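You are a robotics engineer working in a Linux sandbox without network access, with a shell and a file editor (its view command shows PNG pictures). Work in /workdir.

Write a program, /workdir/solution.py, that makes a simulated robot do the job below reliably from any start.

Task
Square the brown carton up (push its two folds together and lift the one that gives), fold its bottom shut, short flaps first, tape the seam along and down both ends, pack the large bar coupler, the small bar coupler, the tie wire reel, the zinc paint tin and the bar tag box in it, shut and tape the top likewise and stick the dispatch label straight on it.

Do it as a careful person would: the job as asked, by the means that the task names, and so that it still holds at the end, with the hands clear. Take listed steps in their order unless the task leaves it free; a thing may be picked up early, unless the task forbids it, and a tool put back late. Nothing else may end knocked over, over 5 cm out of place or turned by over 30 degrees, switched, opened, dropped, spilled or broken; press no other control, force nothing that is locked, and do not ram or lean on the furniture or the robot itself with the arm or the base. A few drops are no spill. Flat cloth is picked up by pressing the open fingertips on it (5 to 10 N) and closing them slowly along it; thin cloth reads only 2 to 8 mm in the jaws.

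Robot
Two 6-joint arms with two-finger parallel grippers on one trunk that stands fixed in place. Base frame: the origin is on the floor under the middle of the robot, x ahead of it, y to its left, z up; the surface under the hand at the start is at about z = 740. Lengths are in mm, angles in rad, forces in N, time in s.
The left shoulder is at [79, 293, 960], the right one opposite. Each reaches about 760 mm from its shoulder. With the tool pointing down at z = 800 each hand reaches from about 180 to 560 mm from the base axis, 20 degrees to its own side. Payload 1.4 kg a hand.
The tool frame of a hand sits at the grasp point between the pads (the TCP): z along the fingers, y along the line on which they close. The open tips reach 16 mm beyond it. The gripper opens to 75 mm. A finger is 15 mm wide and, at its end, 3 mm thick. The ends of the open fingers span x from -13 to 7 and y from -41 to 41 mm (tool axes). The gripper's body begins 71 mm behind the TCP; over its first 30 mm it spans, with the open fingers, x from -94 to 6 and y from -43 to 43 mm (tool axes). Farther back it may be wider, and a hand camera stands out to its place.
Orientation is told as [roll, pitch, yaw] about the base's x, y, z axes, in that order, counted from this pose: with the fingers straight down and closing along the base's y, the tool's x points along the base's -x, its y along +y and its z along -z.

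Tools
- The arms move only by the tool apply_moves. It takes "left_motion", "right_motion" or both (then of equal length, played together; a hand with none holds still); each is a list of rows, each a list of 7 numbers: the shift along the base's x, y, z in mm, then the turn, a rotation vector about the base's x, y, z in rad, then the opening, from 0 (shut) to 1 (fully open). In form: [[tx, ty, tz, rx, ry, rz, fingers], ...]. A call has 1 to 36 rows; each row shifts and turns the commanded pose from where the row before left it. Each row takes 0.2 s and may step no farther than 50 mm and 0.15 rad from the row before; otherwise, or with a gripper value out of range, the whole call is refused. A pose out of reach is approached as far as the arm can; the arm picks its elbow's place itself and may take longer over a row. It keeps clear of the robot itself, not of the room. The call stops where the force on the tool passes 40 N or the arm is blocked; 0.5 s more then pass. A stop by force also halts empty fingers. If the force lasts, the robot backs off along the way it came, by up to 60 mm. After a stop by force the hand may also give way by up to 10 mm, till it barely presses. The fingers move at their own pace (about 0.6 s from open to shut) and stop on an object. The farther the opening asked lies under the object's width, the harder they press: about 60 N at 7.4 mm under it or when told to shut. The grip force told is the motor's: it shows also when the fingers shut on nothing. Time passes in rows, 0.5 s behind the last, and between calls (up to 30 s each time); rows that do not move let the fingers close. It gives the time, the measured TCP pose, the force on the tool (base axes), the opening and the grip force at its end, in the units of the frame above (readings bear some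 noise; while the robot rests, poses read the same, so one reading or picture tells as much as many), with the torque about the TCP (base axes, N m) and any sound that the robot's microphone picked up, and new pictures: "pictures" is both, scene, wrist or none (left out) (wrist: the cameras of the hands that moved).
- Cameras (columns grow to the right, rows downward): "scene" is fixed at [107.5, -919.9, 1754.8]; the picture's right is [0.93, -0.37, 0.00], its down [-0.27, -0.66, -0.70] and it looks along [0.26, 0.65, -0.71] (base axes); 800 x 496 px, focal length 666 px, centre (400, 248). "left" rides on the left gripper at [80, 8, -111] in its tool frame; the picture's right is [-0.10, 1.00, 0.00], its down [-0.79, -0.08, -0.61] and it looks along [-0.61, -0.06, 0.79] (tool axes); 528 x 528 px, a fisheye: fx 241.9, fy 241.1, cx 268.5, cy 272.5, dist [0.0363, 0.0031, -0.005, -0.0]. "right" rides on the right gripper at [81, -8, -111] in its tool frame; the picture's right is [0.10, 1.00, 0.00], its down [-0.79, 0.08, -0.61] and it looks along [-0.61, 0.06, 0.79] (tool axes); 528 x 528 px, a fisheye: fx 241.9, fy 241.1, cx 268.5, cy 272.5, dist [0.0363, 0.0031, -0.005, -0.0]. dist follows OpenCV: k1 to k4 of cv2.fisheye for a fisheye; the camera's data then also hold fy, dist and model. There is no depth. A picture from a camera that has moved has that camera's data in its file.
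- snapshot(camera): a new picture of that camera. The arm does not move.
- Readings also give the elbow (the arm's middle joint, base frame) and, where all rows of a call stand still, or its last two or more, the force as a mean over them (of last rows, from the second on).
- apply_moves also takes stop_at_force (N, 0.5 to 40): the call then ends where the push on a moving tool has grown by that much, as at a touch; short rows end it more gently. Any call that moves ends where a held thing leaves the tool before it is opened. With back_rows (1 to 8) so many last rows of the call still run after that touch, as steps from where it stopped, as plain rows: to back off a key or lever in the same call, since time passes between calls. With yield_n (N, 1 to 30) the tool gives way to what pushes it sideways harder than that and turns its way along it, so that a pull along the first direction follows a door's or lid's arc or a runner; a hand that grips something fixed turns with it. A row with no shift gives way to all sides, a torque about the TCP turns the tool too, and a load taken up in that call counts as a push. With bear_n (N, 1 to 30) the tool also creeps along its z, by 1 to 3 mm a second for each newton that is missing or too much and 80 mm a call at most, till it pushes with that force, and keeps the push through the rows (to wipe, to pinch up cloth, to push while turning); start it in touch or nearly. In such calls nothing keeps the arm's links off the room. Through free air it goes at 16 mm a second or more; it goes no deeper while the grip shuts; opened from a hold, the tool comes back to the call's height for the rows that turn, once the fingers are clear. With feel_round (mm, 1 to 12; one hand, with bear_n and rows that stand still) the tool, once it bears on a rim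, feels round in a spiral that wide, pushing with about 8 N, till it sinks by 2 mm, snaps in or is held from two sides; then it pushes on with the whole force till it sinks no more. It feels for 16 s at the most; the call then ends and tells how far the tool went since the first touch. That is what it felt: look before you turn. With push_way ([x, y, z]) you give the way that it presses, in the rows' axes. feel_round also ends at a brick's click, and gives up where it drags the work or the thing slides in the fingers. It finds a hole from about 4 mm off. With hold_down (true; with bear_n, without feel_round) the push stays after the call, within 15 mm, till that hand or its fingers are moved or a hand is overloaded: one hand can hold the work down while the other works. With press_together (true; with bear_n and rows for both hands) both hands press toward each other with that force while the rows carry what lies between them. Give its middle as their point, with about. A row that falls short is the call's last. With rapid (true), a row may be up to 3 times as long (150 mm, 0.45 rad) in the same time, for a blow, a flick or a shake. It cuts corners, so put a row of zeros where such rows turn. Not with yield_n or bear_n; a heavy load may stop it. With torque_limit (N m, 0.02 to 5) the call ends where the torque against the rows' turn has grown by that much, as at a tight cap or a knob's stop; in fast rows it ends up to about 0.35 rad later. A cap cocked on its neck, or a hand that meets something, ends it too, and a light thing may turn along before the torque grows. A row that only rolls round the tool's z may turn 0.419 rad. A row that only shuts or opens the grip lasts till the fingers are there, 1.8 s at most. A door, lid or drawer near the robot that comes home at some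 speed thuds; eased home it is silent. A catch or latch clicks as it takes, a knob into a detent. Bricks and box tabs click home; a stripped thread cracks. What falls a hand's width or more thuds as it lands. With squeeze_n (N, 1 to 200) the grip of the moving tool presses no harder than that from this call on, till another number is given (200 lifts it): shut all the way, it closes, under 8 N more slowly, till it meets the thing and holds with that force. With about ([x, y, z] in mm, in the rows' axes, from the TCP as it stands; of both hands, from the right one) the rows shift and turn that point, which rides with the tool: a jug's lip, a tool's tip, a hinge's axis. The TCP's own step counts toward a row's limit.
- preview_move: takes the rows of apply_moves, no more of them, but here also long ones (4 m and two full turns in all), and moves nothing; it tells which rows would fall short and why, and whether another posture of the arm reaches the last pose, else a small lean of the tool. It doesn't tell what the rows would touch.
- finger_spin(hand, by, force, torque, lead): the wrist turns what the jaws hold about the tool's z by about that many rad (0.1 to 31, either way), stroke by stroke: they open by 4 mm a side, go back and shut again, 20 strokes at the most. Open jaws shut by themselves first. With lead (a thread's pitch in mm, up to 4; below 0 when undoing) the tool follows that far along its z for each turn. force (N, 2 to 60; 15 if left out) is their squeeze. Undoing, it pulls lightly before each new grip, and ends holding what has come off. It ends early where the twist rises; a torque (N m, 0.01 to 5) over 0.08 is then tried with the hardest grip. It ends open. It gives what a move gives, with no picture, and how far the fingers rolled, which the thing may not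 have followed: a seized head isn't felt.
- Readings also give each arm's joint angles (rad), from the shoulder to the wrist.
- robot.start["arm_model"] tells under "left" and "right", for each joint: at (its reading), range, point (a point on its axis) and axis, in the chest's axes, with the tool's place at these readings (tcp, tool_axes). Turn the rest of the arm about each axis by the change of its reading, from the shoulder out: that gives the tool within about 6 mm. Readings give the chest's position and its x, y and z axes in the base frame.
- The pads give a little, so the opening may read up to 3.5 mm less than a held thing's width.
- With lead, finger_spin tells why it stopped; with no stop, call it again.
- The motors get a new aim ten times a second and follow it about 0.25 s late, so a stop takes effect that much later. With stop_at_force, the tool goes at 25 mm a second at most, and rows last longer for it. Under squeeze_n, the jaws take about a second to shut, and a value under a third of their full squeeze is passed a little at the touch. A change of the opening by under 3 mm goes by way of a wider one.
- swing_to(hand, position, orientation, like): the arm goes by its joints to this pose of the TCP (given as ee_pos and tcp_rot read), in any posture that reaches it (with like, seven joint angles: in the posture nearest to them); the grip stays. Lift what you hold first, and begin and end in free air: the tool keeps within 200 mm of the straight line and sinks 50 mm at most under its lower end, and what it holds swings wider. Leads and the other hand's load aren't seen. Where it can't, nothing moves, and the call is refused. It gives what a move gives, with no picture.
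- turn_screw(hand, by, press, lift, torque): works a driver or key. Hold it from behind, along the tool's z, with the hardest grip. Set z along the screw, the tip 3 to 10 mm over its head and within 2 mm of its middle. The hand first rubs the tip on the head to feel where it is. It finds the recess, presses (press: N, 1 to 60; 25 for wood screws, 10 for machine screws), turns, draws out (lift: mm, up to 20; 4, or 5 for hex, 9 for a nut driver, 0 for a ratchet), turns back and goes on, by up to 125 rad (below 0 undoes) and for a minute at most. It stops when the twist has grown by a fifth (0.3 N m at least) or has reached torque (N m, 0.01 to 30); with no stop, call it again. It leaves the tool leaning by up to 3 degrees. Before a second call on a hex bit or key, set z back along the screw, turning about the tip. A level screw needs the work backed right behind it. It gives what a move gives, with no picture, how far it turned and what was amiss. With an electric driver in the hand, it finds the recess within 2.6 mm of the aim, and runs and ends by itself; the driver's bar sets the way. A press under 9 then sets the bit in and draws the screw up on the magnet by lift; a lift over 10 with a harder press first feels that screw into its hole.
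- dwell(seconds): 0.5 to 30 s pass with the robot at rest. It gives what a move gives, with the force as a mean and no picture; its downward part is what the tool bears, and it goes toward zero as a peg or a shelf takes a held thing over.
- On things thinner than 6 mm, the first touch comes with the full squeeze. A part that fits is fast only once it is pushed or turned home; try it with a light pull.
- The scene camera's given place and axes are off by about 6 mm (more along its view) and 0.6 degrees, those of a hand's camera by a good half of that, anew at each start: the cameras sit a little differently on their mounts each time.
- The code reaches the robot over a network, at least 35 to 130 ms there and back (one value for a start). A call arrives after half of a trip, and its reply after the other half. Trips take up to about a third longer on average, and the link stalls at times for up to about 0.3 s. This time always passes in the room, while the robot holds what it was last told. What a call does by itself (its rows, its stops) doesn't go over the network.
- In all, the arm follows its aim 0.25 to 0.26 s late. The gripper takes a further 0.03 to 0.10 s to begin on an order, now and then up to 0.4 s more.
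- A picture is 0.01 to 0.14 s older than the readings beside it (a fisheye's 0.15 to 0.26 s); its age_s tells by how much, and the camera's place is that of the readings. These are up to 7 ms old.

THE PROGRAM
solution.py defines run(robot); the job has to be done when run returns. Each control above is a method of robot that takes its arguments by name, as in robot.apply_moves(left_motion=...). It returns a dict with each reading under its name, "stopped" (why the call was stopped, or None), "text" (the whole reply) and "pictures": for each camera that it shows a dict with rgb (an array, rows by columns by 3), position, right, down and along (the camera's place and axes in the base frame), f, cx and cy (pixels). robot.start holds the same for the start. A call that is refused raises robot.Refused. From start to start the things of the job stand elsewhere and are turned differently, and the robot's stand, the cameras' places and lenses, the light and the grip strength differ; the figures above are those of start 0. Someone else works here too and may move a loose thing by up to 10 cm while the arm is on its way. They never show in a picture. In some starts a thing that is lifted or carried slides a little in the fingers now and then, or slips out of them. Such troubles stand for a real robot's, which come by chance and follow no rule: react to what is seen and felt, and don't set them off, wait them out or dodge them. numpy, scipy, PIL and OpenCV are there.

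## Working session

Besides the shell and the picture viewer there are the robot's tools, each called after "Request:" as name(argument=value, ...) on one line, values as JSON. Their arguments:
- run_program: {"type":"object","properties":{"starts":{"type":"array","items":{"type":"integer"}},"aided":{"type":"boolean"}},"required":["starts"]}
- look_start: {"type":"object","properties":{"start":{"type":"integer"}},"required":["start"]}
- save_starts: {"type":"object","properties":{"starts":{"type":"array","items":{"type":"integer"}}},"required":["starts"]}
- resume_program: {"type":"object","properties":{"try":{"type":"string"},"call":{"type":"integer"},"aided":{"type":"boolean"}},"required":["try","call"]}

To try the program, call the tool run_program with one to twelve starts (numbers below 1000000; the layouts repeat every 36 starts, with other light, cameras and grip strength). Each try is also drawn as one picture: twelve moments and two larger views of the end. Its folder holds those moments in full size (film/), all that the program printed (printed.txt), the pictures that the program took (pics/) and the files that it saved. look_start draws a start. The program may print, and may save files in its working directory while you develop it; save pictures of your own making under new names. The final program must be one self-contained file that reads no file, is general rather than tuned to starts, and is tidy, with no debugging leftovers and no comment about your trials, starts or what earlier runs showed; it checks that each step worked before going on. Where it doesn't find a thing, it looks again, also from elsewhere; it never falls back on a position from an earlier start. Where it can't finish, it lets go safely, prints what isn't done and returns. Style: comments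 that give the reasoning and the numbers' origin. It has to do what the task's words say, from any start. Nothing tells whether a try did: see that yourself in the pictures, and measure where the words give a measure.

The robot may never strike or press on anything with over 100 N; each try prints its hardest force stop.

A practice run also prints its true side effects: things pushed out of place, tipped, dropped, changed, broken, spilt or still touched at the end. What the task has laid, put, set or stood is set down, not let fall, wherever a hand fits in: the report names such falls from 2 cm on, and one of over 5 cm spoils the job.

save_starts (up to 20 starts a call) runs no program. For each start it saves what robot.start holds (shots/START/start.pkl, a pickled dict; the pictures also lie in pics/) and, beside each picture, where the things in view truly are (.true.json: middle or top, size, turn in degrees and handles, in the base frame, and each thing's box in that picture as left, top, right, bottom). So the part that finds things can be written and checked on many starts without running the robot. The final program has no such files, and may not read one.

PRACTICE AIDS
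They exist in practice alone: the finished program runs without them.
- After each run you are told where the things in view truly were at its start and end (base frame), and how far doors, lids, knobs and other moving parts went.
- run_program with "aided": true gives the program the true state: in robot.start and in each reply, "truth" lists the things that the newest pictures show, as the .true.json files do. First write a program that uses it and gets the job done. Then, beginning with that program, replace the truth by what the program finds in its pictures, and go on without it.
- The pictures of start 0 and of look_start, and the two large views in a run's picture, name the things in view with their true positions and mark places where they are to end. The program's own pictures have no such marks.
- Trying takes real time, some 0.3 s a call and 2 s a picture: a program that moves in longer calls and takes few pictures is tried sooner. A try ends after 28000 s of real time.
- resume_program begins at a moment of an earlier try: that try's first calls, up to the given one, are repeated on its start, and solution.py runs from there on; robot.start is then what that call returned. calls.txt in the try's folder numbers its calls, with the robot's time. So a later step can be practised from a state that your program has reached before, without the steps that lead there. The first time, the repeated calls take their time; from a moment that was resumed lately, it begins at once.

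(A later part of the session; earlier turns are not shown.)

Request:
run_program(starts=[0,1,3,4,5,6,7,9,10,11,12,13], aided=true)

```text
start 0: the program ran to its end; ended at 1062 s after 533 calls; force stops 0; side effects: none; picture: runs/084_start0/film.png
truly, at the start (base frame, mm): brown carton middle [412.0, -123.0, 742.0], turned -85.0 degrees; large bar coupler middle [316.0, 50.0, 756.0], turned 179.0 degrees; brown carton inside top [367.0, -127.0, 828.0], turned -85.0 degrees; small bar coupler middle [349.0, 333.0, 753.0], turned -74.0 degrees; tie wire reel middle [401.0, 97.0, 755.0], turned 152.0 degrees; zinc paint tin middle [352.0, 212.0, 760.0], turned 169.0 degrees; bar tag box middle [441.0, 320.0, 755.0], turned -104.0 degrees; dispatch label middle [542.0, 159.0, 815.0], turned -112.0 degrees; brown carton left bottom flap middle [319.0, -96.0, 749.0], turned to 0.0 degrees (shut 90.0, open 0.0); brown carton front bottom flap middle [318.0, -131.0, 742.0], turned to 0.0 degrees (shut 90.0, open 0.0); brown carton left wall middle [409.0, -88.0, 749.0], turned to 2.0 degrees (shut 90.0, open 0.0); brown carton left top flap middle [498.0, -81.0, 749.0], turned to 0.0 degrees (shut 90.0, open 0.0); brown carton front top flap middle [505.0, -116.0, 742.0], turned to 0.0 degrees (shut 90.0, open 0.0); label feeder middle [566.0, 149.0, 777.0], turned -112.0 degrees; brown carton back bottom flap middle [332.0, -301.0, 752.0], turned to 0.0 degrees (shut 90.0, open 0.0); brown carton back wall middle [426.0, -293.0, 752.0], turned to 178.0 degrees (shut 90.0, open 0.0)
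truly, at the end (base frame, mm): brown carton middle [542.0, -132.0, 792.0], turned -88.0 degrees; dispatch label middle [411.0, -140.0, 845.0], turned -178.0 degrees; brown carton right top flap middle [458.0, -215.0, 839.0], turned to 89.9 degrees (shut 90.0, open 0.0); brown carton back top flap middle [411.0, -139.0, 843.0], turned to 90.1 degrees (shut 90.0, open 0.0)
truly, parts that move: brown carton left bottom flap turns from 90 (shut) to 0 (open) degrees: 0 at the start, 0 to 163.3 on the way, 89.7 at the end; brown carton front bottom flap turns from 90 (shut) to 0 (open) degrees: 0 at the start, -2.7 to 90.3 on the way, 90 at the end; brown carton left wall turns from 90 (shut) to 0 (open) degrees: 2 at the start, 2 to 133.6 on the way, 89.4 at the end; brown carton left top flap turns from 90 (shut) to 0 (open) degrees: 0 at the start, 0 to 164.1 on the way, 89.9 at the end; brown carton front top flap turns from 90 (shut) to 0 (open) degrees: 0 at the start, -0.2 to 90.3 on the way, 90.1 at the end; brown carton back bottom flap turns from 90 (shut) to 0 (open) degrees: 0 at the start, -2.2 to 90.3 on the way, 90 at the end; brown carton back wall turns from 90 (shut) to 0 (open) degrees: 178 at the start, 46.5 to 178 on the way, 90.6 at the end; brown carton right bottom flap turns from 90 (shut) to 0 (open) degrees: -0 at the start, -0 to 164.3 on the way, 89.7 at the end

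start 1: the program ran to its end; ended at 1120 s after 546 calls; force stops 0; side effects: none; picture: runs/084_start1/film.png
truly, at the start (base frame, mm): brown carton middle [360.0, -145.0, 742.0], turned -90.0 degrees; large bar coupler middle [269.0, 209.0, 756.0], turned -13.0 degrees; brown carton inside top [315.0, -145.0, 828.0], turned -90.0 degrees; small bar coupler middle [284.0, 15.0, 753.0], turned 34.0 degrees; tie wire reel middle [209.0, 97.0, 755.0], turned 84.0 degrees; zinc paint tin middle [369.0, 62.0, 760.0], turned -11.0 degrees; bar tag box middle [432.0, 258.0, 755.0], turned -26.0 degrees; dispatch label middle [505.0, 70.0, 815.0], turned -90.0 degrees; brown carton left bottom flap middle [270.0, -110.0, 749.0], turned to 0.0 degrees (shut 90.0, open 0.0); brown carton left wall middle [360.0, -110.0, 749.0], turned to 2.0 degrees (shut 90.0, open 0.0); brown carton front bottom flap middle [266.0, -145.0, 742.0], turned to 0.0 degrees (shut 90.0, open 0.0); brown carton left top flap middle [450.0, -110.0, 749.0], turned to 0.0 degrees (shut 90.0, open 0.0); brown carton front top flap middle [454.0, -145.0, 742.0], turned to 0.0 degrees (shut 90.0, open 0.0); brown carton back wall middle [360.0, -315.0, 752.0], turned to 178.0 degrees (shut 90.0, open 0.0); brown carton back bottom flap middle [266.0, -315.0, 752.0], turned to 0.0 degrees (shut 90.0, open 0.0); brown carton back top flap middle [454.0, -315.0, 752.0], turned to 0.0 degrees (shut 90.0, open 0.0)
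truly, at the end (base frame, mm): brown carton middle [510.0, -128.0, 792.0], turned -88.0 degrees; dispatch label middle [381.0, -133.0, 845.0], turned -178.0 degrees; brown carton right top flap middle [426.0, -211.0, 839.0], turned to 90.0 degrees (shut 90.0, open 0.0); brown carton back top flap middle [379.0, -134.0, 843.0], turned to 90.2 degrees (shut 90.0, open 0.0); brown carton front top flap middle [467.0, -130.0, 843.0], turned to 90.1 degrees (shut 90.0, open 0.0)
truly, parts that move: brown carton left bottom flap turns from 90 (shut) to 0 (open) degrees: 0 at the start, 0 to 163.2 on the way, 89.7 at the end; brown carton left wall turns from 90 (shut) to 0 (open) degrees: 2 at the start, 2 to 135 on the way, 89.9 at the end; brown carton front bottom flap turns from 90 (shut) to 0 (open) degrees: 0 at the start, -5.8 to 90.3 on the way, 90 at the end; brown carton left top flap turns from 90 (shut) to 0 (open) degrees: 0 at the start, 0 to 163.1 on the way, 90 at the end; brown carton front top flap turns from 90 (shut) to 0 (open) degrees: 0 at the start, 0 to 90.3 on the way, 90.1 at the end; brown carton back wall turns from 90 (shut) to 0 (open) degrees: 178 at the start, 45 to 178 on the way, 90.1 at the end; brown carton back bottom flap turns from 90 (shut) to 0 (open) degrees: 0 at the start, -6.1 to 90.3 on the way, 90 at the end; brown carton back top flap turns from 90 (shut) to 0 (open) degrees: 0 at the start, -0.5 to 90.3 on the way, 90.2 at the end

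start 3: the program ran to its end; ended at 471 s after 289 calls; force stops 0; side effects: none; picture: runs/084_start3/film.png
truly, at the start (base frame, mm): large bar coupler middle [218.0, 175.0, 756.0], turned 161.0 degrees; brown carton inside top [367.0, -28.0, 828.0], turned -122.0 degrees; small bar coupler middle [581.0, 314.0, 753.0], turned 177.0 degrees; tie wire reel middle [248.0, 307.0, 755.0], turned 162.0 degrees; zinc paint tin middle [321.0, 162.0, 760.0], turned -58.0 degrees; bar tag box middle [336.0, 385.0, 755.0], turned 102.0 degrees; dispatch label middle [521.0, 168.0, 815.0], turned -96.0 degrees; brown carton front bottom flap middle [325.0, -2.0, 742.0], turned to 0.0 degrees (shut 90.0, open 0.0); brown carton left bottom flap middle [347.0, 25.0, 749.0], turned to 0.0 degrees (shut 90.0, open 0.0); brown carton back bottom flap middle [236.0, -147.0, 752.0], turned to 0.0 degrees (shut 90.0, open 0.0); brown carton right bottom flap middle [220.0, -178.0, 745.0], turned to -0.0 degrees (shut 90.0, open 0.0); brown carton left wall middle [424.0, -22.0, 749.0], turned to 2.0 degrees (shut 90.0, open 0.0); brown carton back wall middle [315.0, -196.0, 752.0], turned to 178.0 degrees (shut 90.0, open 0.0); brown carton right wall middle [296.0, -226.0, 745.0], turned to 2.0 degrees (shut 90.0, open 0.0); brown carton front top flap middle [485.0, -102.0, 742.0], turned to 0.0 degrees (shut 90.0, open 0.0); brown carton left top flap middle [500.0, -70.0, 749.0], turned to 0.0 degrees (shut 90.0, open 0.0)
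truly, at the end (base frame, mm): brown carton middle [467.0, -240.0, 864.0], turned -17.0 degrees; large bar coupler middle [218.0, 175.0, 756.0], turned 161.0 degrees; small bar coupler middle [581.0, 314.0, 753.0], turned 177.0 degrees; tie wire reel middle [248.0, 307.0, 755.0], turned 162.0 degrees; zinc paint tin middle [321.0, 165.0, 760.0], turned -58.0 degrees; bar tag box middle [336.0, 385.0, 755.0], turned 102.0 degrees; dispatch label middle [521.0, 168.0, 815.0], turned -96.0 degrees; brown carton left top flap middle [356.0, -299.0, 984.0], turned to 1.5 degrees (shut 90.0, open 0.0); brown carton left wall middle [383.0, -214.0, 985.0], turned to 90.2 degrees (shut 90.0, open 0.0); brown carton left bottom flap middle [398.0, -166.0, 942.0], turned to 85.8 degrees (shut 90.0, open 0.0); brown carton front top flap middle [438.0, -329.0, 863.0], turned to 1.3 degrees (shut 90.0, open 0.0); brown carton back top flap middle [273.0, -277.0, 864.0], turned to 0.1 degrees (shut 90.0, open 0.0); brown carton back wall middle [301.0, -188.0, 864.0], turned to 89.8 degrees (shut 90.0, open 0.0); brown carton back bottom flap middle [348.0, -111.0, 864.0], turned to 30.9 degrees (shut 90.0, open 0.0); brown carton front bottom flap middle [492.0, -149.0, 863.0], turned to 4.6 degrees (shut 90.0, open 0.0)
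truly, parts that move: brown carton front bottom flap turns from 90 (shut) to 0 (open) degrees: 0 at the start, -10.8 to 83.1 on the way, 4.6 at the end; brown carton left bottom flap turns from 90 (shut) to 0 (open) degrees: 0 at the start, 0 to 162.2 on the way, 85.8 at the end; brown carton back bottom flap turns from 90 (shut) to 0 (open) degrees: 0 at the start, -9.3 to 82.6 on the way, 30.9 at the end; brown carton right bottom flap turns from 90 (shut) to 0 (open) degrees: -0 at the start, -0 to 159.1 on the way, 84.8 at the end; brown carton left wall turns from 90 (shut) to 0 (open) degrees: 2 at the start, 2 to 134.1 on the way, 90.2 at the end; brown carton back wall turns from 90 (shut) to 0 (open) degrees: 178 at the start, 45.9 to 178 on the way, 89.8 at the end; brown carton right wall turns from 90 (shut) to 0 (open) degrees: 2 at the start, 2 to 134.1 on the way, 90 at the end; brown carton front top flap turns from 90 (shut) to 0 (open) degrees: 0 at the start, 0 to 1.3 on the way, 1.3 at the end

start 4: the program ran to its end; ended at 999 s after 511 calls; force stops 0; side effects: none; picture: runs/084_start4/film.png
truly, at the start (base frame, mm): brown carton middle [460.0, -145.0, 742.0], turned -90.0 degrees; large bar coupler middle [297.0, 89.0, 756.0], turned -177.0 degrees; brown carton inside top [415.0, -145.0, 828.0], turned -90.0 degrees; small bar coupler middle [340.0, 220.0, 753.0], turned -120.0 degrees; tie wire reel middle [488.0, 22.0, 755.0], turned 95.0 degrees; zinc paint tin middle [362.0, 138.0, 760.0], turned 86.0 degrees; bar tag box middle [444.0, 137.0, 755.0], turned 88.0 degrees; dispatch label middle [605.0, 70.0, 815.0], turned -90.0 degrees; brown carton left bottom flap middle [370.0, -110.0, 749.0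], turned to 0.0 degrees (shut 90.0, open 0.0); brown carton front bottom flap middle [366.0, -145.0, 742.0], turned to 0.0 degrees (shut 90.0, open 0.0); brown carton left wall middle [460.0, -110.0, 749.0], turned to 2.0 degrees (shut 90.0, open 0.0); label feeder middle [631.0, 70.0, 777.0], turned -90.0 degrees; brown carton back bottom flap middle [366.0, -315.0, 752.0], turned to 0.0 degrees (shut 90.0, open 0.0); brown carton left top flap middle [550.0, -110.0, 749.0], turned to 0.0 degrees (shut 90.0, open 0.0); brown carton back wall middle [460.0, -315.0, 752.0], turned to 178.0 degrees (shut 90.0, open 0.0); brown carton front top flap middle [554.0, -145.0, 742.0], turned to 0.0 degrees (shut 90.0, open 0.0)
truly, at the end (base frame, mm): brown carton middle [541.0, -126.0, 792.0], turned -85.0 degrees; dispatch label middle [412.0, -141.0, 845.0], turned -175.0 degrees; brown carton right top flap middle [462.0, -213.0, 839.0], turned to 89.9 degrees (shut 90.0, open 0.0); brown carton back top flap middle [411.0, -140.0, 843.0], turned to 90.2 degrees (shut 90.0, open 0.0)
truly, parts that move: brown carton left bottom flap turns from 90 (shut) to 0 (open) degrees: 0 at the start, 0 to 162.5 on the way, 89.7 at the end; brown carton front bottom flap turns from 90 (shut) to 0 (open) degrees: 0 at the start, -7 to 90.3 on the way, 90 at the end; brown carton left wall turns from 90 (shut) to 0 (open) degrees: 2 at the start, 2 to 135 on the way, 89.5 at the end; brown carton back bottom flap turns from 90 (shut) to 0 (open) degrees: 0 at the start, -7.3 to 90.3 on the way, 90 at the end; brown carton left top flap turns from 90 (shut) to 0 (open) degrees: 0 at the start, 0 to 163.7 on the way, 89.9 at the end; brown carton back wall turns from 90 (shut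) to 0 (open) degrees: 178 at the start, 45 to 178 on the way, 90.5 at the end; brown carton front top flap turns from 90 (shut) to 0 (open) degrees: 0 at the start, 0 to 90.3 on the way, 90.1 at the end; brown carton back top flap turns from 90 (shut) to 0 (open) degrees: 0 at the start, 0 to 90.3 on the way, 90.2 at the end

start 5: the program ran to its end; ended at 618 s after 384 calls; force stops 0; side effects: none; picture: runs/084_start5/film.png
truly, at the start (base frame, mm): brown carton middle [410.0, -145.0, 742.0], turned -90.0 degrees; large bar coupler middle [305.0, 55.0, 756.0], turned -90.0 degrees; brown carton inside top [365.0, -145.0, 828.0], turned -90.0 degrees; small bar coupler middle [471.0, 259.0, 753.0], turned -47.0 degrees; tie wire reel middle [402.0, 46.0, 755.0], turned -95.0 degrees; zinc paint tin middle [314.0, 213.0, 760.0], turned -29.0 degrees; bar tag box middle [495.0, 185.0, 755.0], turned 0.0 degrees; dispatch label middle [555.0, 70.0, 815.0], turned -90.0 degrees; brown carton left bottom flap middle [320.0, -110.0, 749.0], turned to 0.0 degrees (shut 90.0, open 0.0); brown carton front bottom flap middle [316.0, -145.0, 742.0], turned to 0.0 degrees (shut 90.0, open 0.0); brown carton left wall middle [410.0, -110.0, 749.0], turned to 2.0 degrees (shut 90.0, open 0.0); brown carton back bottom flap middle [316.0, -315.0, 752.0], turned to 0.0 degrees (shut 90.0, open 0.0); brown carton left top flap middle [500.0, -110.0, 749.0], turned to 0.0 degrees (shut 90.0, open 0.0); brown carton back wall middle [410.0, -315.0, 752.0], turned to 178.0 degrees (shut 90.0, open 0.0); brown carton front top flap middle [504.0, -145.0, 742.0], turned to 0.0 degrees (shut 90.0, open 0.0); brown carton back top flap middle [504.0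, -315.0, 752.0], turned to 0.0 degrees (shut 90.0, open 0.0)
truly, at the end (base frame, mm): brown carton middle [549.0, -132.0, 792.0], turned -86.0 degrees; large bar coupler middle [457.0, -239.0, 763.0], turned -86.0 degrees; brown carton inside top [463.0, -138.0, 748.0], turned -86.0 degrees; small bar coupler middle [502.0, -116.0, 759.0], turned 6.0 degrees; tie wire reel middle [508.0, 171.0, 755.0], turned -151.0 degrees; zinc paint tin middle [314.0, 213.0, 760.0], turned -29.0 degrees; bar tag box middle [507.0, 228.0, 755.0], turned 22.0 degrees; dispatch label middle [555.0, 70.0, 815.0], turned -90.0 degrees; brown carton right top flap middle [472.0, -260.0, 882.0], turned to 1.4 degrees (shut 90.0, open 0.0); brown carton back top flap middle [377.0, -148.0, 886.0], turned to 0.9 degrees (shut 90.0, open 0.0); brown carton front top flap middle [549.0, -132.0, 886.0], turned to 0.8 degrees (shut 90.0, open 0.0)
truly, parts that move: brown carton left bottom flap turns from 90 (shut) to 0 (open) degrees: 0 at the start, 0 to 162.2 on the way, 89.9 at the end; brown carton front bottom flap turns from 90 (shut) to 0 (open) degrees: 0 at the start, -5.8 to 90.3 on the way, 90.2 at the end; brown carton left wall turns from 90 (shut) to 0 (open) degrees: 2 at the start, 2 to 134.4 on the way, 88.8 at the end; brown carton back bottom flap turns from 90 (shut) to 0 (open) degrees: 0 at the start, -6.5 to 90.3 on the way, 90 at the end; brown carton left top flap turns from 90 (shut) to 0 (open) degrees: 0 at the start, 0 to 5.4 on the way, 1.4 at the end; brown carton back wall turns from 90 (shut) to 0 (open) degrees: 178 at the start, 45.6 to 178 on the way, 91.2 at the end; brown carton front top flap turns from 90 (shut) to 0 (open) degrees: 0 at the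 start, -0.1 to 1.1 on the way, 0.8 at the end; brown carton back top flap turns from 90 (shut) to 0 (open) degrees: 0 at the start, 0 to 1.7 on the way, 0.9 at the end

start 6: the program ran to its end; ended at 1007 s after 551 calls; force stops 0; side effects: none; picture: runs/084_start6/film.png
truly, at the start (base frame, mm): brown carton middle [465.0, -76.0, 742.0], turned -67.0 degrees; large bar coupler middle [445.0, 153.0, 756.0], turned -118.0 degrees; brown carton inside top [424.0, -94.0, 828.0], turned -67.0 degrees; small bar coupler middle [460.0, 305.0, 753.0], turned 91.0 degrees; tie wire reel middle [570.0, 206.0, 755.0], turned -56.0 degrees; zinc paint tin middle [380.0, 327.0, 760.0], turned -34.0 degrees; bar tag box middle [568.0, 358.0, 755.0], turned 43.0 degrees; dispatch label middle [697.0, 182.0, 815.0], turned -99.0 degrees; brown carton left bottom flap middle [368.0, -80.0, 749.0], turned to 0.0 degrees (shut 90.0, open 0.0); brown carton front bottom flap middle [379.0, -113.0, 742.0], turned to 0.0 degrees (shut 90.0, open 0.0); brown carton left wall middle [451.0, -44.0, 749.0], turned to 2.0 degrees (shut 90.0, open 0.0); brown carton left top flap middle [534.0, -9.0, 749.0], turned to 0.0 degrees (shut 90.0, open 0.0); brown carton back bottom flap middle [445.0, -270.0, 752.0], turned to 0.0 degrees (shut 90.0, open 0.0); brown carton front top flap middle [551.0, -40.0, 742.0], turned to 0.0 degrees (shut 90.0, open 0.0); brown carton back wall middle [532.0, -233.0, 752.0], turned to 178.0 degrees (shut 90.0, open 0.0); brown carton back top flap middle [618.0, -196.0, 752.0], turned to 0.0 degrees (shut 90.0, open 0.0)
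truly, at the end (base frame, mm): brown carton middle [555.0, -126.0, 792.0], turned -83.0 degrees; dispatch label middle [426.0, -144.0, 845.0], turned -173.0 degrees; brown carton right top flap middle [479.0, -216.0, 839.0], turned to 89.9 degrees (shut 90.0, open 0.0); brown carton back top flap middle [426.0, -144.0, 843.0], turned to 90.2 degrees (shut 90.0, open 0.0)
truly, parts that move: brown carton left bottom flap turns from 90 (shut) to 0 (open) degrees: 0 at the start, 0 to 164.1 on the way, 89.7 at the end; brown carton front bottom flap turns from 90 (shut) to 0 (open) degrees: 0 at the start, 0 to 90.3 on the way, 90 at the end; brown carton left wall turns from 90 (shut) to 0 (open) degrees: 2 at the start, 2 to 135 on the way, 89.4 at the end; brown carton left top flap turns from 90 (shut) to 0 (open) degrees: 0 at the start, 0 to 165.5 on the way, 89.9 at the end; brown carton back bottom flap turns from 90 (shut) to 0 (open) degrees: 0 at the start, -0.6 to 90.3 on the way, 90 at the end; brown carton front top flap turns from 90 (shut) to 0 (open) degrees: 0 at the start, -0.3 to 90.3 on the way, 90.1 at the end; brown carton back wall turns from 90 (shut) to 0 (open) degrees: 178 at the start, 45 to 178 on the way, 90.6 at the end; brown carton back top flap turns from 90 (shut) to 0 (open) degrees: 0 at the start, -0.1 to 90.3 on the way, 90.2 at the end

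start 7: the program ran to its end; ended at 833 s after 416 calls; force stops 0; side effects: none; picture: runs/084_start7/film.png
truly, at the start (base frame, mm): brown carton middle [415.0, -193.0, 742.0], turned -98.0 degrees; large bar coupler middle [336.0, 155.0, 756.0], turned 26.0 degrees; brown carton inside top [371.0, -187.0, 828.0], turned -98.0 degrees; small bar coupler middle [408.0, 38.0, 753.0], turned -73.0 degrees; tie wire reel middle [490.0, 29.0, 755.0], turned -84.0 degrees; zinc paint tin middle [476.0, 197.0, 760.0], turned 100.0 degrees; bar tag box middle [585.0, 210.0, 755.0], turned -50.0 degrees; dispatch label middle [617.0, 62.0, 815.0], turned -92.0 degrees; brown carton left bottom flap middle [331.0, -146.0, 749.0], turned to 0.0 degrees (shut 90.0, open 0.0); brown carton front bottom flap middle [322.0, -180.0, 742.0], turned to 0.0 degrees (shut 90.0, open 0.0); brown carton left wall middle [420.0, -158.0, 749.0], turned to 2.0 degrees (shut 90.0, open 0.0); brown carton back bottom flap middle [298.0, -348.0, 752.0], turned to 0.0 degrees (shut 90.0, open 0.0); brown carton left top flap middle [509.0, -171.0, 749.0], turned to 0.0 degrees (shut 90.0, open 0.0); brown carton back wall middle [391.0, -361.0, 752.0], turned to 178.0 degrees (shut 90.0, open 0.0); brown carton front top flap middle [508.0, -206.0, 742.0], turned to 0.0 degrees (shut 90.0, open 0.0); brown carton back top flap middle [484.0, -374.0, 752.0], turned to 0.0 degrees (shut 90.0, open 0.0)
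truly, at the end (base frame, mm): brown carton middle [539.0, -144.0, 792.0], turned -84.0 degrees; dispatch label middle [410.0, -160.0, 845.0], turned -175.0 degrees; brown carton right top flap middle [461.0, -232.0, 839.0], turned to 89.9 degrees (shut 90.0, open 0.0); brown carton back top flap middle [410.0, -160.0, 843.0], turned to 90.2 degrees (shut 90.0, open 0.0); brown carton front top flap middle [497.0, -149.0, 843.0], turned to 90.1 degrees (shut 90.0, open 0.0)
truly, parts that move: brown carton left bottom flap turns from 90 (shut) to 0 (open) degrees: 0 at the start, 0 to 163.4 on the way, 89.7 at the end; brown carton front bottom flap turns from 90 (shut) to 0 (open) degrees: 0 at the start, -2.5 to 90.3 on the way, 90 at the end; brown carton left wall turns from 90 (shut) to 0 (open) degrees: 2 at the start, 2 to 134 on the way, 89.3 at the end; brown carton back bottom flap turns from 90 (shut) to 0 (open) degrees: 0 at the start, -2.3 to 90.3 on the way, 90 at the end; brown carton left top flap turns from 90 (shut) to 0 (open) degrees: 0 at the start, 0 to 163.8 on the way, 89.9 at the end; brown carton back wall turns from 90 (shut) to 0 (open) degrees: 178 at the start, 46 to 178 on the way, 90.7 at the end; brown carton front top flap turns from 90 (shut) to 0 (open) degrees: 0 at the start, -0.5 to 90.3 on the way, 90.1 at the end; brown carton back top flap turns from 90 (shut) to 0 (open) degrees: 0 at the start, 0 to 90.3 on the way, 90.2 at the end

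start 9: the program ran to its end; ended at 749 s after 480 calls; force stops 0; side effects: tie wire reel was let fall 3 cm into its place; picture: runs/084_start9/film.png
truly, at the start (base frame, mm): brown carton middle [434.0, -170.0, 742.0], turned -71.0 degrees; large bar coupler middle [399.0, 248.0, 756.0], turned 84.0 degrees; brown carton inside top [392.0, -185.0, 828.0], turned -71.0 degrees; small bar coupler middle [370.0, 178.0, 753.0], turned 69.0 degrees; tie wire reel middle [531.0, 45.0, 755.0], turned 92.0 degrees; zinc paint tin middle [559.0, 254.0, 760.0], turned 179.0 degrees; bar tag box middle [496.0, 137.0, 755.0], turned 43.0 degrees; dispatch label middle [628.0, 122.0, 815.0], turned -78.0 degrees; brown carton left bottom flap middle [338.0, -167.0, 749.0], turned to 0.0 degrees (shut 90.0, open 0.0); brown carton front bottom flap middle [346.0, -201.0, 742.0], turned to 0.0 degrees (shut 90.0, open 0.0); brown carton left wall middle [423.0, -137.0, 749.0], turned to 2.0 degrees (shut 90.0, open 0.0); brown carton left top flap middle [508.0, -108.0, 749.0], turned to 0.0 degrees (shut 90.0, open 0.0); brown carton front top flap middle [523.0, -139.0, 742.0], turned to 0.0 degrees (shut 90.0, open 0.0); brown carton back bottom flap middle [402.0, -362.0, 752.0], turned to 0.0 degrees (shut 90.0, open 0.0); brown carton back wall middle [490.0, -331.0, 752.0], turned to 178.0 degrees (shut 90.0, open 0.0); brown carton back top flap middle [579.0, -300.0, 752.0], turned to 0.0 degrees (shut 90.0, open 0.0)
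truly, at the end (base frame, mm): brown carton middle [525.0, -129.0, 792.0], turned -85.0 degrees; large bar coupler middle [434.0, -237.0, 777.0], turned -82.0 degrees; brown carton inside top [439.0, -137.0, 748.0], turned -85.0 degrees; small bar coupler middle [468.0, -116.0, 759.0], turned 7.0 degrees; tie wire reel middle [536.0, 44.0, 755.0], turned 85.0 degrees; zinc paint tin middle [559.0, 254.0, 760.0], turned 179.0 degrees; bar tag box middle [496.0, 137.0, 755.0], turned 43.0 degrees; dispatch label middle [628.0, 122.0, 815.0], turned -78.0 degrees; brown carton right top flap middle [451.0, -259.0, 882.0], turned to 1.3 degrees (shut 90.0, open 0.0); brown carton back top flap middle [353.0, -149.0, 886.0], turned to 0.7 degrees (shut 90.0, open 0.0); brown carton front top flap middle [525.0, -129.0, 886.0], turned to 0.8 degrees (shut 90.0, open 0.0)
truly, parts that move: brown carton left bottom flap turns from 90 (shut) to 0 (open) degrees: 0 at the start, 0 to 164.3 on the way, 89.9 at the end; brown carton front bottom flap turns from 90 (shut) to 0 (open) degrees: 0 at the start, 0 to 90.3 on the way, 90.2 at the end; brown carton left wall turns from 90 (shut) to 0 (open) degrees: 2 at the start, 2 to 131.7 on the way, 88.5 at the end; brown carton left top flap turns from 90 (shut) to 0 (open) degrees: 0 at the start, 0 to 6.3 on the way, 1.3 at the end; brown carton front top flap turns from 90 (shut) to 0 (open) degrees: 0 at the start, 0 to 1.1 on the way, 0.8 at the end; brown carton back bottom flap turns from 90 (shut) to 0 (open) degrees: 0 at the start, -0.2 to 90.3 on the way, 90 at the end; brown carton back wall turns from 90 (shut) to 0 (open) degrees: 178 at the start, 48.4 to 178 on the way, 91.5 at the end; brown carton back top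 flap turns from 90 (shut) to 0 (open) degrees: 0 at the start, 0 to 1.5 on the way, 0.7 at the end

start 10: the program ran to its end; ended at 792 s after 492 calls; force stops 0; side effects: none; picture: runs/084_start10/film.png
truly, at the start (base frame, mm): brown carton middle [410.0, -95.0, 742.0], turned -90.0 degrees; large bar coupler middle [442.0, 321.0, 756.0], turned 174.0 degrees; brown carton inside top [365.0, -95.0, 828.0], turned -90.0 degrees; small bar coupler middle [438.0, 67.0, 753.0], turned 75.0 degrees; tie wire reel middle [411.0, 173.0, 755.0], turned -69.0 degrees; zinc paint tin middle [296.0, 297.0, 760.0], turned 149.0 degrees; bar tag box middle [525.0, 269.0, 755.0], turned 132.0 degrees; dispatch label middle [555.0, 120.0, 815.0], turned -90.0 degrees; brown carton left bottom flap middle [320.0, -60.0, 749.0], turned to 0.0 degrees (shut 90.0, open 0.0); brown carton front bottom flap middle [316.0, -95.0, 742.0], turned to 0.0 degrees (shut 90.0, open 0.0); brown carton left wall middle [410.0, -60.0, 749.0], turned to 2.0 degrees (shut 90.0, open 0.0); brown carton back bottom flap middle [316.0, -265.0, 752.0], turned to 0.0 degrees (shut 90.0, open 0.0); brown carton left top flap middle [500.0, -60.0, 749.0], turned to 0.0 degrees (shut 90.0, open 0.0); brown carton front top flap middle [504.0, -95.0, 742.0], turned to 0.0 degrees (shut 90.0, open 0.0); brown carton back wall middle [410.0, -265.0, 752.0], turned to 178.0 degrees (shut 90.0, open 0.0); brown carton right bottom flap middle [320.0, -300.0, 745.0], turned to -0.0 degrees (shut 90.0, open 0.0)
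truly, at the end (base frame, mm): brown carton middle [535.0, -125.0, 792.0], turned -83.0 degrees; brown carton inside top [449.0, -135.0, 748.0], turned -83.0 degrees; small bar coupler middle [480.0, -115.0, 758.0], turned 6.0 degrees; tie wire reel middle [503.0, -170.0, 762.0], turned -163.0 degrees; dispatch label middle [555.0, 120.0, 815.0], turned -90.0 degrees; brown carton back top flap middle [391.0, -143.0, 876.0], turned to 41.1 degrees (shut 90.0, open 0.0); brown carton right top flap middle [458.0, -214.0, 841.0], turned to 87.0 degrees (shut 90.0, open 0.0); brown carton front top flap middle [505.0, -128.0, 874.0], turned to 44.9 degrees (shut 90.0, open 0.0)
truly, parts that move: brown carton left bottom flap turns from 90 (shut) to 0 (open) degrees: 0 at the start, 0 to 162.3 on the way, 89.7 at the end; brown carton front bottom flap turns from 90 (shut) to 0 (open) degrees: 0 at the start, -4.7 to 90.3 on the way, 90 at the end; brown carton left wall turns from 90 (shut) to 0 (open) degrees: 2 at the start, 2 to 133.7 on the way, 89.5 at the end; brown carton back bottom flap turns from 90 (shut) to 0 (open) degrees: 0 at the start, -4.5 to 90.3 on the way, 90 at the end; brown carton left top flap turns from 90 (shut) to 0 (open) degrees: 0 at the start, 0 to 164.1 on the way, 87.3 at the end; brown carton front top flap turns from 90 (shut) to 0 (open) degrees: 0 at the start, -0.7 to 79.6 on the way, 44.9 at the end; brown carton back wall turns from 90 (shut) to 0 (open) degrees: 178 at the start, 46.3 to 178 on the way, 90.5 at the end; brown carton right bottom flap turns from 90 (shut) to 0 (open) degrees: -0 at the start, -0 to 165.6 on the way, 89.7 at the end

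start 11: the program ran to its end; ended at 1160 s after 637 calls; force stops 0; side effects: none; picture: runs/084_start11/film.png
truly, at the start (base frame, mm): brown carton middle [360.0, -34.0, 742.0], turned -89.0 degrees; large bar coupler middle [326.0, 168.0, 756.0], turned -52.0 degrees; brown carton inside top [316.0, -35.0, 828.0], turned -89.0 degrees; small bar coupler middle [289.0, 383.0, 753.0], turned 65.0 degrees; tie wire reel middle [422.0, 185.0, 755.0], turned 158.0 degrees; zinc paint tin middle [367.0, 331.0, 760.0], turned -161.0 degrees; bar tag box middle [528.0, 410.0, 755.0], turned 45.0 degrees; dispatch label middle [555.0, 220.0, 815.0], turned -90.0 degrees; brown carton left bottom flap middle [270.0, -1.0, 749.0], turned to 0.0 degrees (shut 90.0, open 0.0); brown carton front bottom flap middle [266.0, -36.0, 742.0], turned to 0.0 degrees (shut 90.0, open 0.0); brown carton left wall middle [360.0, 1.0, 749.0], turned to 2.0 degrees (shut 90.0, open 0.0); brown carton left top flap middle [450.0, 3.0, 749.0], turned to 0.0 degrees (shut 90.0, open 0.0); brown carton back bottom flap middle [270.0, -206.0, 752.0], turned to 0.0 degrees (shut 90.0, open 0.0); brown carton front top flap middle [454.0, -32.0, 742.0], turned to 0.0 degrees (shut 90.0, open 0.0); brown carton back wall middle [364.0, -204.0, 752.0], turned to 178.0 degrees (shut 90.0, open 0.0); brown carton back top flap middle [457.0, -202.0, 752.0], turned to 0.0 degrees (shut 90.0, open 0.0)
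truly, at the end (base frame, mm): brown carton middle [533.0, -128.0, 792.0], turned -84.0 degrees; dispatch label middle [406.0, -140.0, 845.0], turned -174.0 degrees; brown carton right top flap middle [454.0, -215.0, 839.0], turned to 89.9 degrees (shut 90.0, open 0.0); brown carton back top flap middle [403.0, -142.0, 843.0], turned to 90.1 degrees (shut 90.0, open 0.0)
truly, parts that move: brown carton left bottom flap turns from 90 (shut) to 0 (open) degrees: 0 at the start, 0 to 163.1 on the way, 89.7 at the end; brown carton front bottom flap turns from 90 (shut) to 0 (open) degrees: 0 at the start, 0 to 90.3 on the way, 90 at the end; brown carton left wall turns from 90 (shut) to 0 (open) degrees: 2 at the start, 2 to 132 on the way, 89.4 at the end; brown carton left top flap turns from 90 (shut) to 0 (open) degrees: 0 at the start, 0 to 164.2 on the way, 89.9 at the end; brown carton back bottom flap turns from 90 (shut) to 0 (open) degrees: 0 at the start, 0 to 90.3 on the way, 90 at the end; brown carton front top flap turns from 90 (shut) to 0 (open) degrees: 0 at the start, -0.1 to 90.3 on the way, 90.1 at the end; brown carton back wall turns from 90 (shut) to 0 (open) degrees: 178 at the start, 48 to 178 on the way, 90.6 at the end; brown carton back top flap turns from 90 (shut) to 0 (open) degrees: 0 at the start, 0 to 90.3 on the way, 90.1 at the end

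start 12: the program ran to its end; ended at 953 s after 499 calls; force stops 0; side effects: none; picture: runs/084_start12/film.png
truly, at the start (base frame, mm): brown carton middle [417.0, -211.0, 742.0], turned -59.0 degrees; large bar coupler middle [507.0, 86.0, 756.0], turned 106.0 degrees; brown carton inside top [379.0, -234.0, 828.0], turned -59.0 degrees; small bar coupler middle [515.0, 177.0, 753.0], turned 24.0 degrees; tie wire reel middle [338.0, 209.0, 755.0], turned -10.0 degrees; zinc paint tin middle [373.0, 125.0, 760.0], turned -100.0 degrees; bar tag box middle [627.0, 271.0, 755.0], turned -57.0 degrees; dispatch label middle [615.0, 38.0, 815.0], turned -112.0 degrees; brown carton left bottom flap middle [322.0, -228.0, 749.0], turned to 0.0 degrees (shut 90.0, open 0.0); brown carton front bottom flap middle [337.0, -260.0, 742.0], turned to 0.0 degrees (shut 90.0, open 0.0); brown carton left wall middle [399.0, -181.0, 749.0], turned to 2.0 degrees (shut 90.0, open 0.0); brown carton left top flap middle [476.0, -135.0, 749.0], turned to 0.0 degrees (shut 90.0, open 0.0); brown carton front top flap middle [498.0, -163.0, 742.0], turned to 0.0 degrees (shut 90.0, open 0.0); brown carton back bottom flap middle [425.0, -405.0, 752.0], turned to 0.0 degrees (shut 90.0, open 0.0); brown carton back wall middle [505.0, -357.0, 752.0], turned to 178.0 degrees (shut 90.0, open 0.0); brown carton back top flap middle [585.0, -308.0, 752.0], turned to 0.0 degrees (shut 90.0, open 0.0)
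truly, at the end (base frame, mm): brown carton middle [546.0, -124.0, 792.0], turned -84.0 degrees; dispatch label middle [418.0, -139.0, 845.0], turned -174.0 degrees; brown carton right top flap middle [468.0, -213.0, 839.0], turned to 89.9 degrees (shut 90.0, open 0.0); brown carton back top flap middle [417.0, -140.0, 843.0], turned to 90.1 degrees (shut 90.0, open 0.0)
truly, parts that move: brown carton left bottom flap turns from 90 (shut) to 0 (open) degrees: 0 at the start, 0 to 162.3 on the way, 89.7 at the end; brown carton front bottom flap turns from 90 (shut) to 0 (open) degrees: 0 at the start, -7 to 90.3 on the way, 90 at the end; brown carton left wall turns from 90 (shut) to 0 (open) degrees: 2 at the start, 2 to 133.3 on the way, 89.4 at the end; brown carton left top flap turns from 90 (shut) to 0 (open) degrees: 0 at the start, 0 to 163.5 on the way, 89.9 at the end; brown carton front top flap turns from 90 (shut) to 0 (open) degrees: 0 at the start, -0.8 to 90.3 on the way, 90.1 at the end; brown carton back bottom flap turns from 90 (shut) to 0 (open) degrees: 0 at the start, -8 to 90.3 on the way, 90 at the end; brown carton back wall turns from 90 (shut) to 0 (open) degrees: 178 at the start, 46.7 to 178 on the way, 90.6 at the end; brown carton back top flap turns from 90 (shut) to 0 (open) degrees: 0 at the start, 0 to 90.3 on the way, 90.1 at the end

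start 13: the program ran to its end; ended at 490 s after 343 calls; force stops 0; side effects: none; picture: runs/084_start13/film.png
truly, at the start (base frame, mm): large bar coupler middle [510.0, 200.0, 756.0], turned 27.0 degrees; brown carton inside top [474.0, -15.0, 828.0], turned -101.0 degrees; small bar coupler middle [362.0, 367.0, 753.0], turned 89.0 degrees; tie wire reel middle [454.0, 408.0, 755.0], turned 95.0 degrees; zinc paint tin middle [481.0, 311.0, 760.0], turned -80.0 degrees; bar tag box middle [691.0, 343.0, 755.0], turned -10.0 degrees; dispatch label middle [655.0, 220.0, 815.0], turned -90.0 degrees; brown carton front bottom flap middle [425.0, -6.0, 742.0], turned to 0.0 degrees (shut 90.0, open 0.0); brown carton left bottom flap middle [435.0, 28.0, 749.0], turned to 0.0 degrees (shut 90.0, open 0.0); brown carton back bottom flap middle [394.0, -173.0, 752.0], turned to 0.0 degrees (shut 90.0, open 0.0); brown carton left wall middle [524.0, 11.0, 749.0], turned to 2.0 degrees (shut 90.0, open 0.0); brown carton back wall middle [486.0, -190.0, 752.0], turned to 178.0 degrees (shut 90.0, open 0.0); brown carton left top flap middle [612.0, -5.0, 749.0], turned to 0.0 degrees (shut 90.0, open 0.0); brown carton front top flap middle [610.0, -40.0, 742.0], turned to 0.0 degrees (shut 90.0, open 0.0); brown carton back top flap middle [579.0, -207.0, 752.0], turned to 0.0 degrees (shut 90.0, open 0.0); label feeder middle [681.0, 220.0, 777.0], turned -90.0 degrees
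truly, at the end (base frame, mm): brown carton middle [346.0, -113.0, 876.0], turned -78.0 degrees; large bar coupler middle [510.0, 200.0, 756.0], turned 27.0 degrees; brown carton inside top [430.0, -95.0, 921.0], turned -78.0 degrees; small bar coupler middle [362.0, 367.0, 753.0], turned 89.0 degrees; tie wire reel middle [454.0, 408.0, 755.0], turned 95.0 degrees; zinc paint tin middle [481.0, 311.0, 760.0], turned -80.0 degrees; bar tag box middle [691.0, 343.0, 755.0], turned -10.0 degrees; dispatch label middle [655.0, 220.0, 815.0], turned -90.0 degrees; brown carton front bottom flap middle [375.0, -107.0, 958.0], turned to 43.7 degrees (shut 90.0, open 0.0); brown carton right bottom flap middle [448.0, -173.0, 925.0], turned to 87.4 degrees (shut 90.0, open 0.0); brown carton back bottom flap middle [489.0, -85.0, 960.0], turned to 40.3 degrees (shut 90.0, open 0.0); brown carton right wall middle [456.0, -215.0, 876.0], turned to 89.1 degrees (shut 90.0, open 0.0); brown carton left bottom flap middle [414.0, -19.0, 925.0], turned to 87.6 degrees (shut 90.0, open 0.0)
truly, parts that move: brown carton front bottom flap turns from 90 (shut) to 0 (open) degrees: 0 at the start, -1.3 to 82.9 on the way, 43.7 at the end; brown carton left bottom flap turns from 90 (shut) to 0 (open) degrees: 0 at the start, 0 to 164.7 on the way, 87.6 at the end; brown carton back bottom flap turns from 90 (shut) to 0 (open) degrees: 0 at the start, -2.3 to 82.5 on the way, 40.3 at the end; brown carton left wall turns from 90 (shut) to 0 (open) degrees: 2 at the start, 2 to 133.2 on the way, 89.1 at the end; brown carton back wall turns from 90 (shut) to 0 (open) degrees: 178 at the start, 46.8 to 178 on the way, 90.9 at the end; brown carton left top flap turns from 90 (shut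) to 0 (open) degrees: 0 at the start, 0 to 0 on the way, 0 at the end; brown carton front top flap turns from 90 (shut) to 0 (open) degrees: 0 at the start, 0 to 1.1 on the way, 1.1 at the end; brown carton back top flap turns from 90 (shut) to 0 (open) degrees: 0 at the start, 0 to 1.3 on the way, 1.3 at the end
```

```bash
cd /workdir; dev/s 084 | sed -E 's/:[0-9]+//g' | cut -c1-150
```

```text
# 084_start0
 129 the right hand cannot reach [tape, run_gun, roll, 
 165 the right hand cannot reach [tape, run_gun, roll, 
ALL DONE
# 084_start1
 432 there is no tape on the right end [tape, check_tape]
ALL DONE
# 084_start10
 149 (right hand): the arm was blocked [tape, return_gun, lay_gun, travel, follow, 
 160 right hand  (row 30: joint 6 at its end (1 is at the shoulder); short by 7.0 mm and 0.052 rad) [tape, return_gun, lay_gun, travel, follow, 
 164 right hand  (row 1: joint 6 at its end (1 is at the shoulder); short by 18.0 mm and 0.052 rad) [recover, let_go, 
 168 right hand  (row 1: joint 6 at its end (1 is at the shoulder); short by 19.0 mm and 0.052 rad) [recover, let_go, 
 404 the tape gun has slipped out of the fingers [tape, run_gun, travel, follow, 
 425 the right hand has no room (-331 mm at best) [tape, run_gun, fetch_gun, move_gun, line_up, best]
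 442 the right hand has no room (-331 mm at best) [tape, run_gun, fetch_gun, move_gun, line_up, best]
 452 the right hand has no room (-331 mm at best) [tape, run_gun, fetch_gun, move_gun, line_up, best]
 461 the right hand has no room (-331 mm at best) [tape, run_gun, fetch_gun, move_gun, line_up, best]
 470 the right hand has no room (-331 mm at best) [tape, run_gun, fetch_gun, move_gun, line_up, best]
 478 the right hand has no room (-331 mm at best) [tape, run_gun, fetch_gun, move_gun, line_up, best]
 487 the right hand has no room (-331 mm at best) [tape, run_gun, fetch_gun, move_gun, line_up, best]
GAVE UP tape the top
# 084_start11
 16 the views of the carton do not agree [survey, calibrate]
 36 the views of the carton do not agree [survey, calibrate]
 169 (left hand): the arm was blocked (hand on something outside) [tape, run_gun, roll, 
 194 (left hand): the arm was blocked (hand on something outside) [tape, run_gun, roll, 
 216 (left hand): the arm was blocked (hand on something outside) [tape, run_gun, 
 238 (left hand): the arm was blocked (hand on something outside) [tape, run_gun, 
 543 (left hand): the arm was blocked (hand on something outside) [tape, run_gun, roll, 
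ALL DONE
# 084_start12
 242 the fingers have missed the small bar coupler [pack, take_up, fetch, take, grasp]
 299 the right hand cannot reach [pack, take_up, fetch, take, 
ALL DONE
# 084_start13
 126 the tape gun has slipped out of the fingers [tape, run_gun, travel, follow, 
 169 a finger has come down on the tape gun [tape, run_gun, fetch_gun, move_gun, take]
 199 a finger has come down on the tape gun [tape, run_gun, fetch_gun, move_gun, take]
 226 a finger has come down on the tape gun [tape, run_gun, fetch_gun, move_gun, take]
 254 a finger has come down on the tape gun [tape, run_gun, fetch_gun, move_gun, take]
 281 a finger has come down on the tape gun [tape, run_gun, fetch_gun, move_gun, take]
 308 a finger has come down on the tape gun [tape, run_gun, fetch_gun, move_gun, take]
 337 a finger has come down on the tape gun [tape, run_gun, fetch_gun, move_gun, take]
GAVE UP tape the bottom
# 084_start3
 154 the tape gun has slipped out of the fingers [tape, run_gun, travel, follow, 
 158 (right hand): the held thing left the tool [recover, let_go, 
 180 the carton does not look as it should [recover, locate_carton]
 202 the carton does not look as it should [recover, locate_carton]
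 222 the carton does not look as it should [recover, locate_carton]
 242 the carton does not look as it should [recover, locate_carton]
 263 the carton does not look as it should [recover, locate_carton]
 284 the carton does not look as it should [recover, locate_carton]
GAVE UP tape the bottom
# 084_start4
 202 the zinc paint tin has slipped out of the fingers [pack, take_up, pass_on, make_room, shift, fetch, take, 
 227 the large bar coupler has slipped out of the fingers [pack, take_up, pass_on, shift, fetch, take, 
ALL DONE
# 084_start5
 43 the tie wire reel has slipped out of the fingers [square_up, make_room, shift, travel, follow, 
 273 the tie wire reel has slipped out of the fingers [pack, take_up, pass_on, shift, fetch, take, 
 315 the tie wire reel has slipped out of the fingers [pack, line_up, travel, follow, 
 338 the bar tag box is in the way [pack, take_up, pass_on, make_room]
 347 the bar tag box is in the way [pack, take_up, pass_on, make_room]
 355 the bar tag box is in the way [pack, take_up, pass_on, make_room]
 363 the bar tag box is in the way [pack, take_up, pass_on, make_room]
 371 the bar tag box is in the way [pack, take_up, pass_on, make_room]
 379 the bar tag box is in the way [pack, take_up, pass_on, make_room]
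GAVE UP pack the tie wire reel
# 084_start6
 441 right hand  (row 1: the arm cant take that pose from this posture; short by 0.0 mm and 0.07 rad) [tape, return_gun, lay_gun, put, release, grip, 
 456 right hand  (row 1: the arm cant take that pose from this posture; short by 0.0 mm and 0.052 rad) [tape, return_gun, lay_gun, put, release, grip,
 471 right hand  (row 1: the arm cant take that pose from this posture; short by 0.0 mm and 0.07 rad) [tape, return_gun, lay_gun, put, release, grip, 
 487 right hand  (row 1: the arm cant take that pose from this posture; short by 0.0 mm and 0.052 rad) [tape, return_gun, lay_gun, put, release, grip,
ALL DONE
# 084_start7
ALL DONE
# 084_start9
 249 the fingers have missed the large bar coupler [pack, take_up, fetch, take, grasp]
 290 the large bar coupler has slipped out of the fingers [pack, line_up, travel, follow, 
 324 the large bar coupler cannot be passed to the right hand [pack, take_up, pass_on]
 404 the tie wire reel has slipped out of the fingers [pack, take_up, pass_on, shift, fetch, take, 
 427 the tie wire reel cannot be passed to the right hand [pack, take_up, pass_on]
 436 the tie wire reel cannot be passed to the right hand [pack, take_up, pass_on]
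 444 the tie wire reel cannot be passed to the right hand [pack, take_up, pass_on]
 452 the tie wire reel cannot be passed to the right hand [pack, take_up, pass_on]
 460 the tie wire reel cannot be passed to the right hand [pack, take_up, pass_on]
 468 the tie wire reel cannot be passed to the right hand [pack, take_up, pass_on]
 476 the tie wire reel cannot be passed to the right hand [pack, take_up, pass_on]
GAVE UP pack the tie wire reel
12
```

```bash
cd /workdir; dev/v 084_start0 "== 2" 60 | grep -v -E "^truth|search" | cut -c1-120; echo; dev/v 084_start11 "SETBACK 169" 2 8;  grep -A2 "^SETBACK" runs/084_start11/out.txt | grep " l at"; grep -E "shut|steady" runs/084_start11/out.txt | tr '\n' ' '
```

```text
== 2 stand it with its bottom up call 54 t 90.4 pics 31 cpu 16 wall 175
place 10 0,440,-137,6
match 0.89 0.81 429 413,-164,2,72,0,0
carry dict_values([(70, 70, 25, -180), (70, 70, 15, -30)])
match 0.92 0.88 466 441,-137,4,89,-2,0
match 0.65 0.10 440 456,-92,-21,95,0,0
== 3 fold the bottom in call 65 t 109.3 pics 37 cpu 20 wall 209
match 0.94 0.73 263 441,-134,3,89,-2,0
short dict_values([(70, 30, 15), (90, 30, 82)])
match 0.91 0.90 240 435,-136,0,90,-6,0
long far (0, 82)
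match 0.93 0.90 396 437,-135,-0,89,-4,42
== 4 tape the bottom call 88 t 155.7 pics 47 cpu 26 wall 294
match 0.92 0.84 204 435,-136,-1,88,-2,42
long near (0, 82)
match 0.92 0.95 531 437,-135,-1,90,42,42
gun 20
grasp tape gun 21.9 of 20
match 0.86 0.82 264 435,-135,-2,89,42,40
shut (30, 35)
in hand [ 2.5 -1.3  0.5] 0.8717948717948718
steady 22 0,27,-54,60,-63
roller -1,-141,8
roller -1,-110,69
roller -1,-75,64
roller -2,139,40
SETBACK 129 the right hand cannot reach [tape:2609, run_gun:2601, roll:2547, 
129  l at 435,-106,929 lag -0,2,-3 1,0,0 F -0,-0,14 gap 0.0
129  r at 437,4,916 lag -2,-0,-3 -0,0,-0 F 0,0,-5 gap 21.9
match 0.79 0.92 228 436,-135,-1,89,90,90
match 0.75 0.79 217 436,-135,-1,89,24,64
match 0.79 0.92 228 436,-135,-1,89,90,90
match 0.69 0.93 245 436,-135,-1,89,90,90
match 0.78 0.94 335 438,-134,-0,89,90,90
match 0.77 0.94 335 438,-134,-0,89,90,90
shut (30, 35)
in hand [-0.7 -0.8 -0.7] 0.8717948717948718
steady 22 1,23,-51,59,-62
roller -1,-141,6
roller 0,-109,70
roller 1,-74,65
roller -1,139,39
SETBACK 165 the right hand cannot reach [tape:2609, run_gun:2601, roll:2547, 
165  l at 439,-108,930 lag -1,2,-2 1,0,0 F 1,1,14 gap 0.0
165  r at 438,5,916 lag -1,-1,-3 -0,-0,-0 F -2,-2,-4 gap 21.9
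match 0.78 0.93 229 436,-135,-1,89,90,90
match 0.78 0.93 229 436,-135,-1,89,90,90
match 0.78 0.93 229 436,-135,-1,89,90,90
match 0.69 0.90 246 436,-135,-1,89,90,90
match 0.78 0.94 269 437,-135,-0,89,90,90
match 0.78 0.94 268 437,-135,-0,89,90,90

search tape gun 0 740 0.65 388,-455 -> 0.83 383,-452,10 true 454,-421,769
gun 26
grasp tape gun 21.8 of 20
match 0.85 0.85 264 430,-146,1,89,40,40
shut (30, 35)
in hand [-4.  -1.4  0.9] 0.7727272727272727
steady 15 0,25,-47,57,-61
roller -1,-141,6
SETBACK 169 stopped in row 30 (left hand): the arm was blocked (hand on something outside) [tape:2609, run_gun:2594, roll:2547, 
169  l at 432,-127,942 F -0,0,-1 gap 37.7
169  r at 459,-303,1113 F -0,-0,-1 gap 21.8
 16  l at 234,234,949 lag 14,4,-10 -2,-1,3 F 1,0,1 gap 0.0
 36  l at 195,-15,963 lag -19,-20,7 -3,-0,0 F 0,1,-0 gap 0.0
 169  l at 432,-127,942 lag 0,0,0 0,0,0 F -0,0,-1 gap 37.7
 194  l at 429,-127,941 lag 0,0,0 0,0,0 F -0,0,-0 gap 37.4
 216  l at 435,-126,940 lag 0,0,0 0,0,0 F -0,-0,-0 gap 38.2
 238  l at 435,-126,941 lag 0,0,0 0,0,0 F -0,-0,0 gap 38.0
 543  l at 456,-123,855 lag 0,0,0 0,0,0 F 0,-1,-0 gap 37.8
  shut (30, 35)   steady 15 0,25,-47,57,-61   shut (30, 35)   steady 15 -11,19,-57,56,-64   shut (30, 35)   shut (30, 35)   shut (30, 35)   steady 15 -2,24,-49,56,-61   shut (30, 45)   steady 14 -9,35,-45,57,-54   shut (30, 45)   steady 13 -2,31,-44,55,-57 
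```

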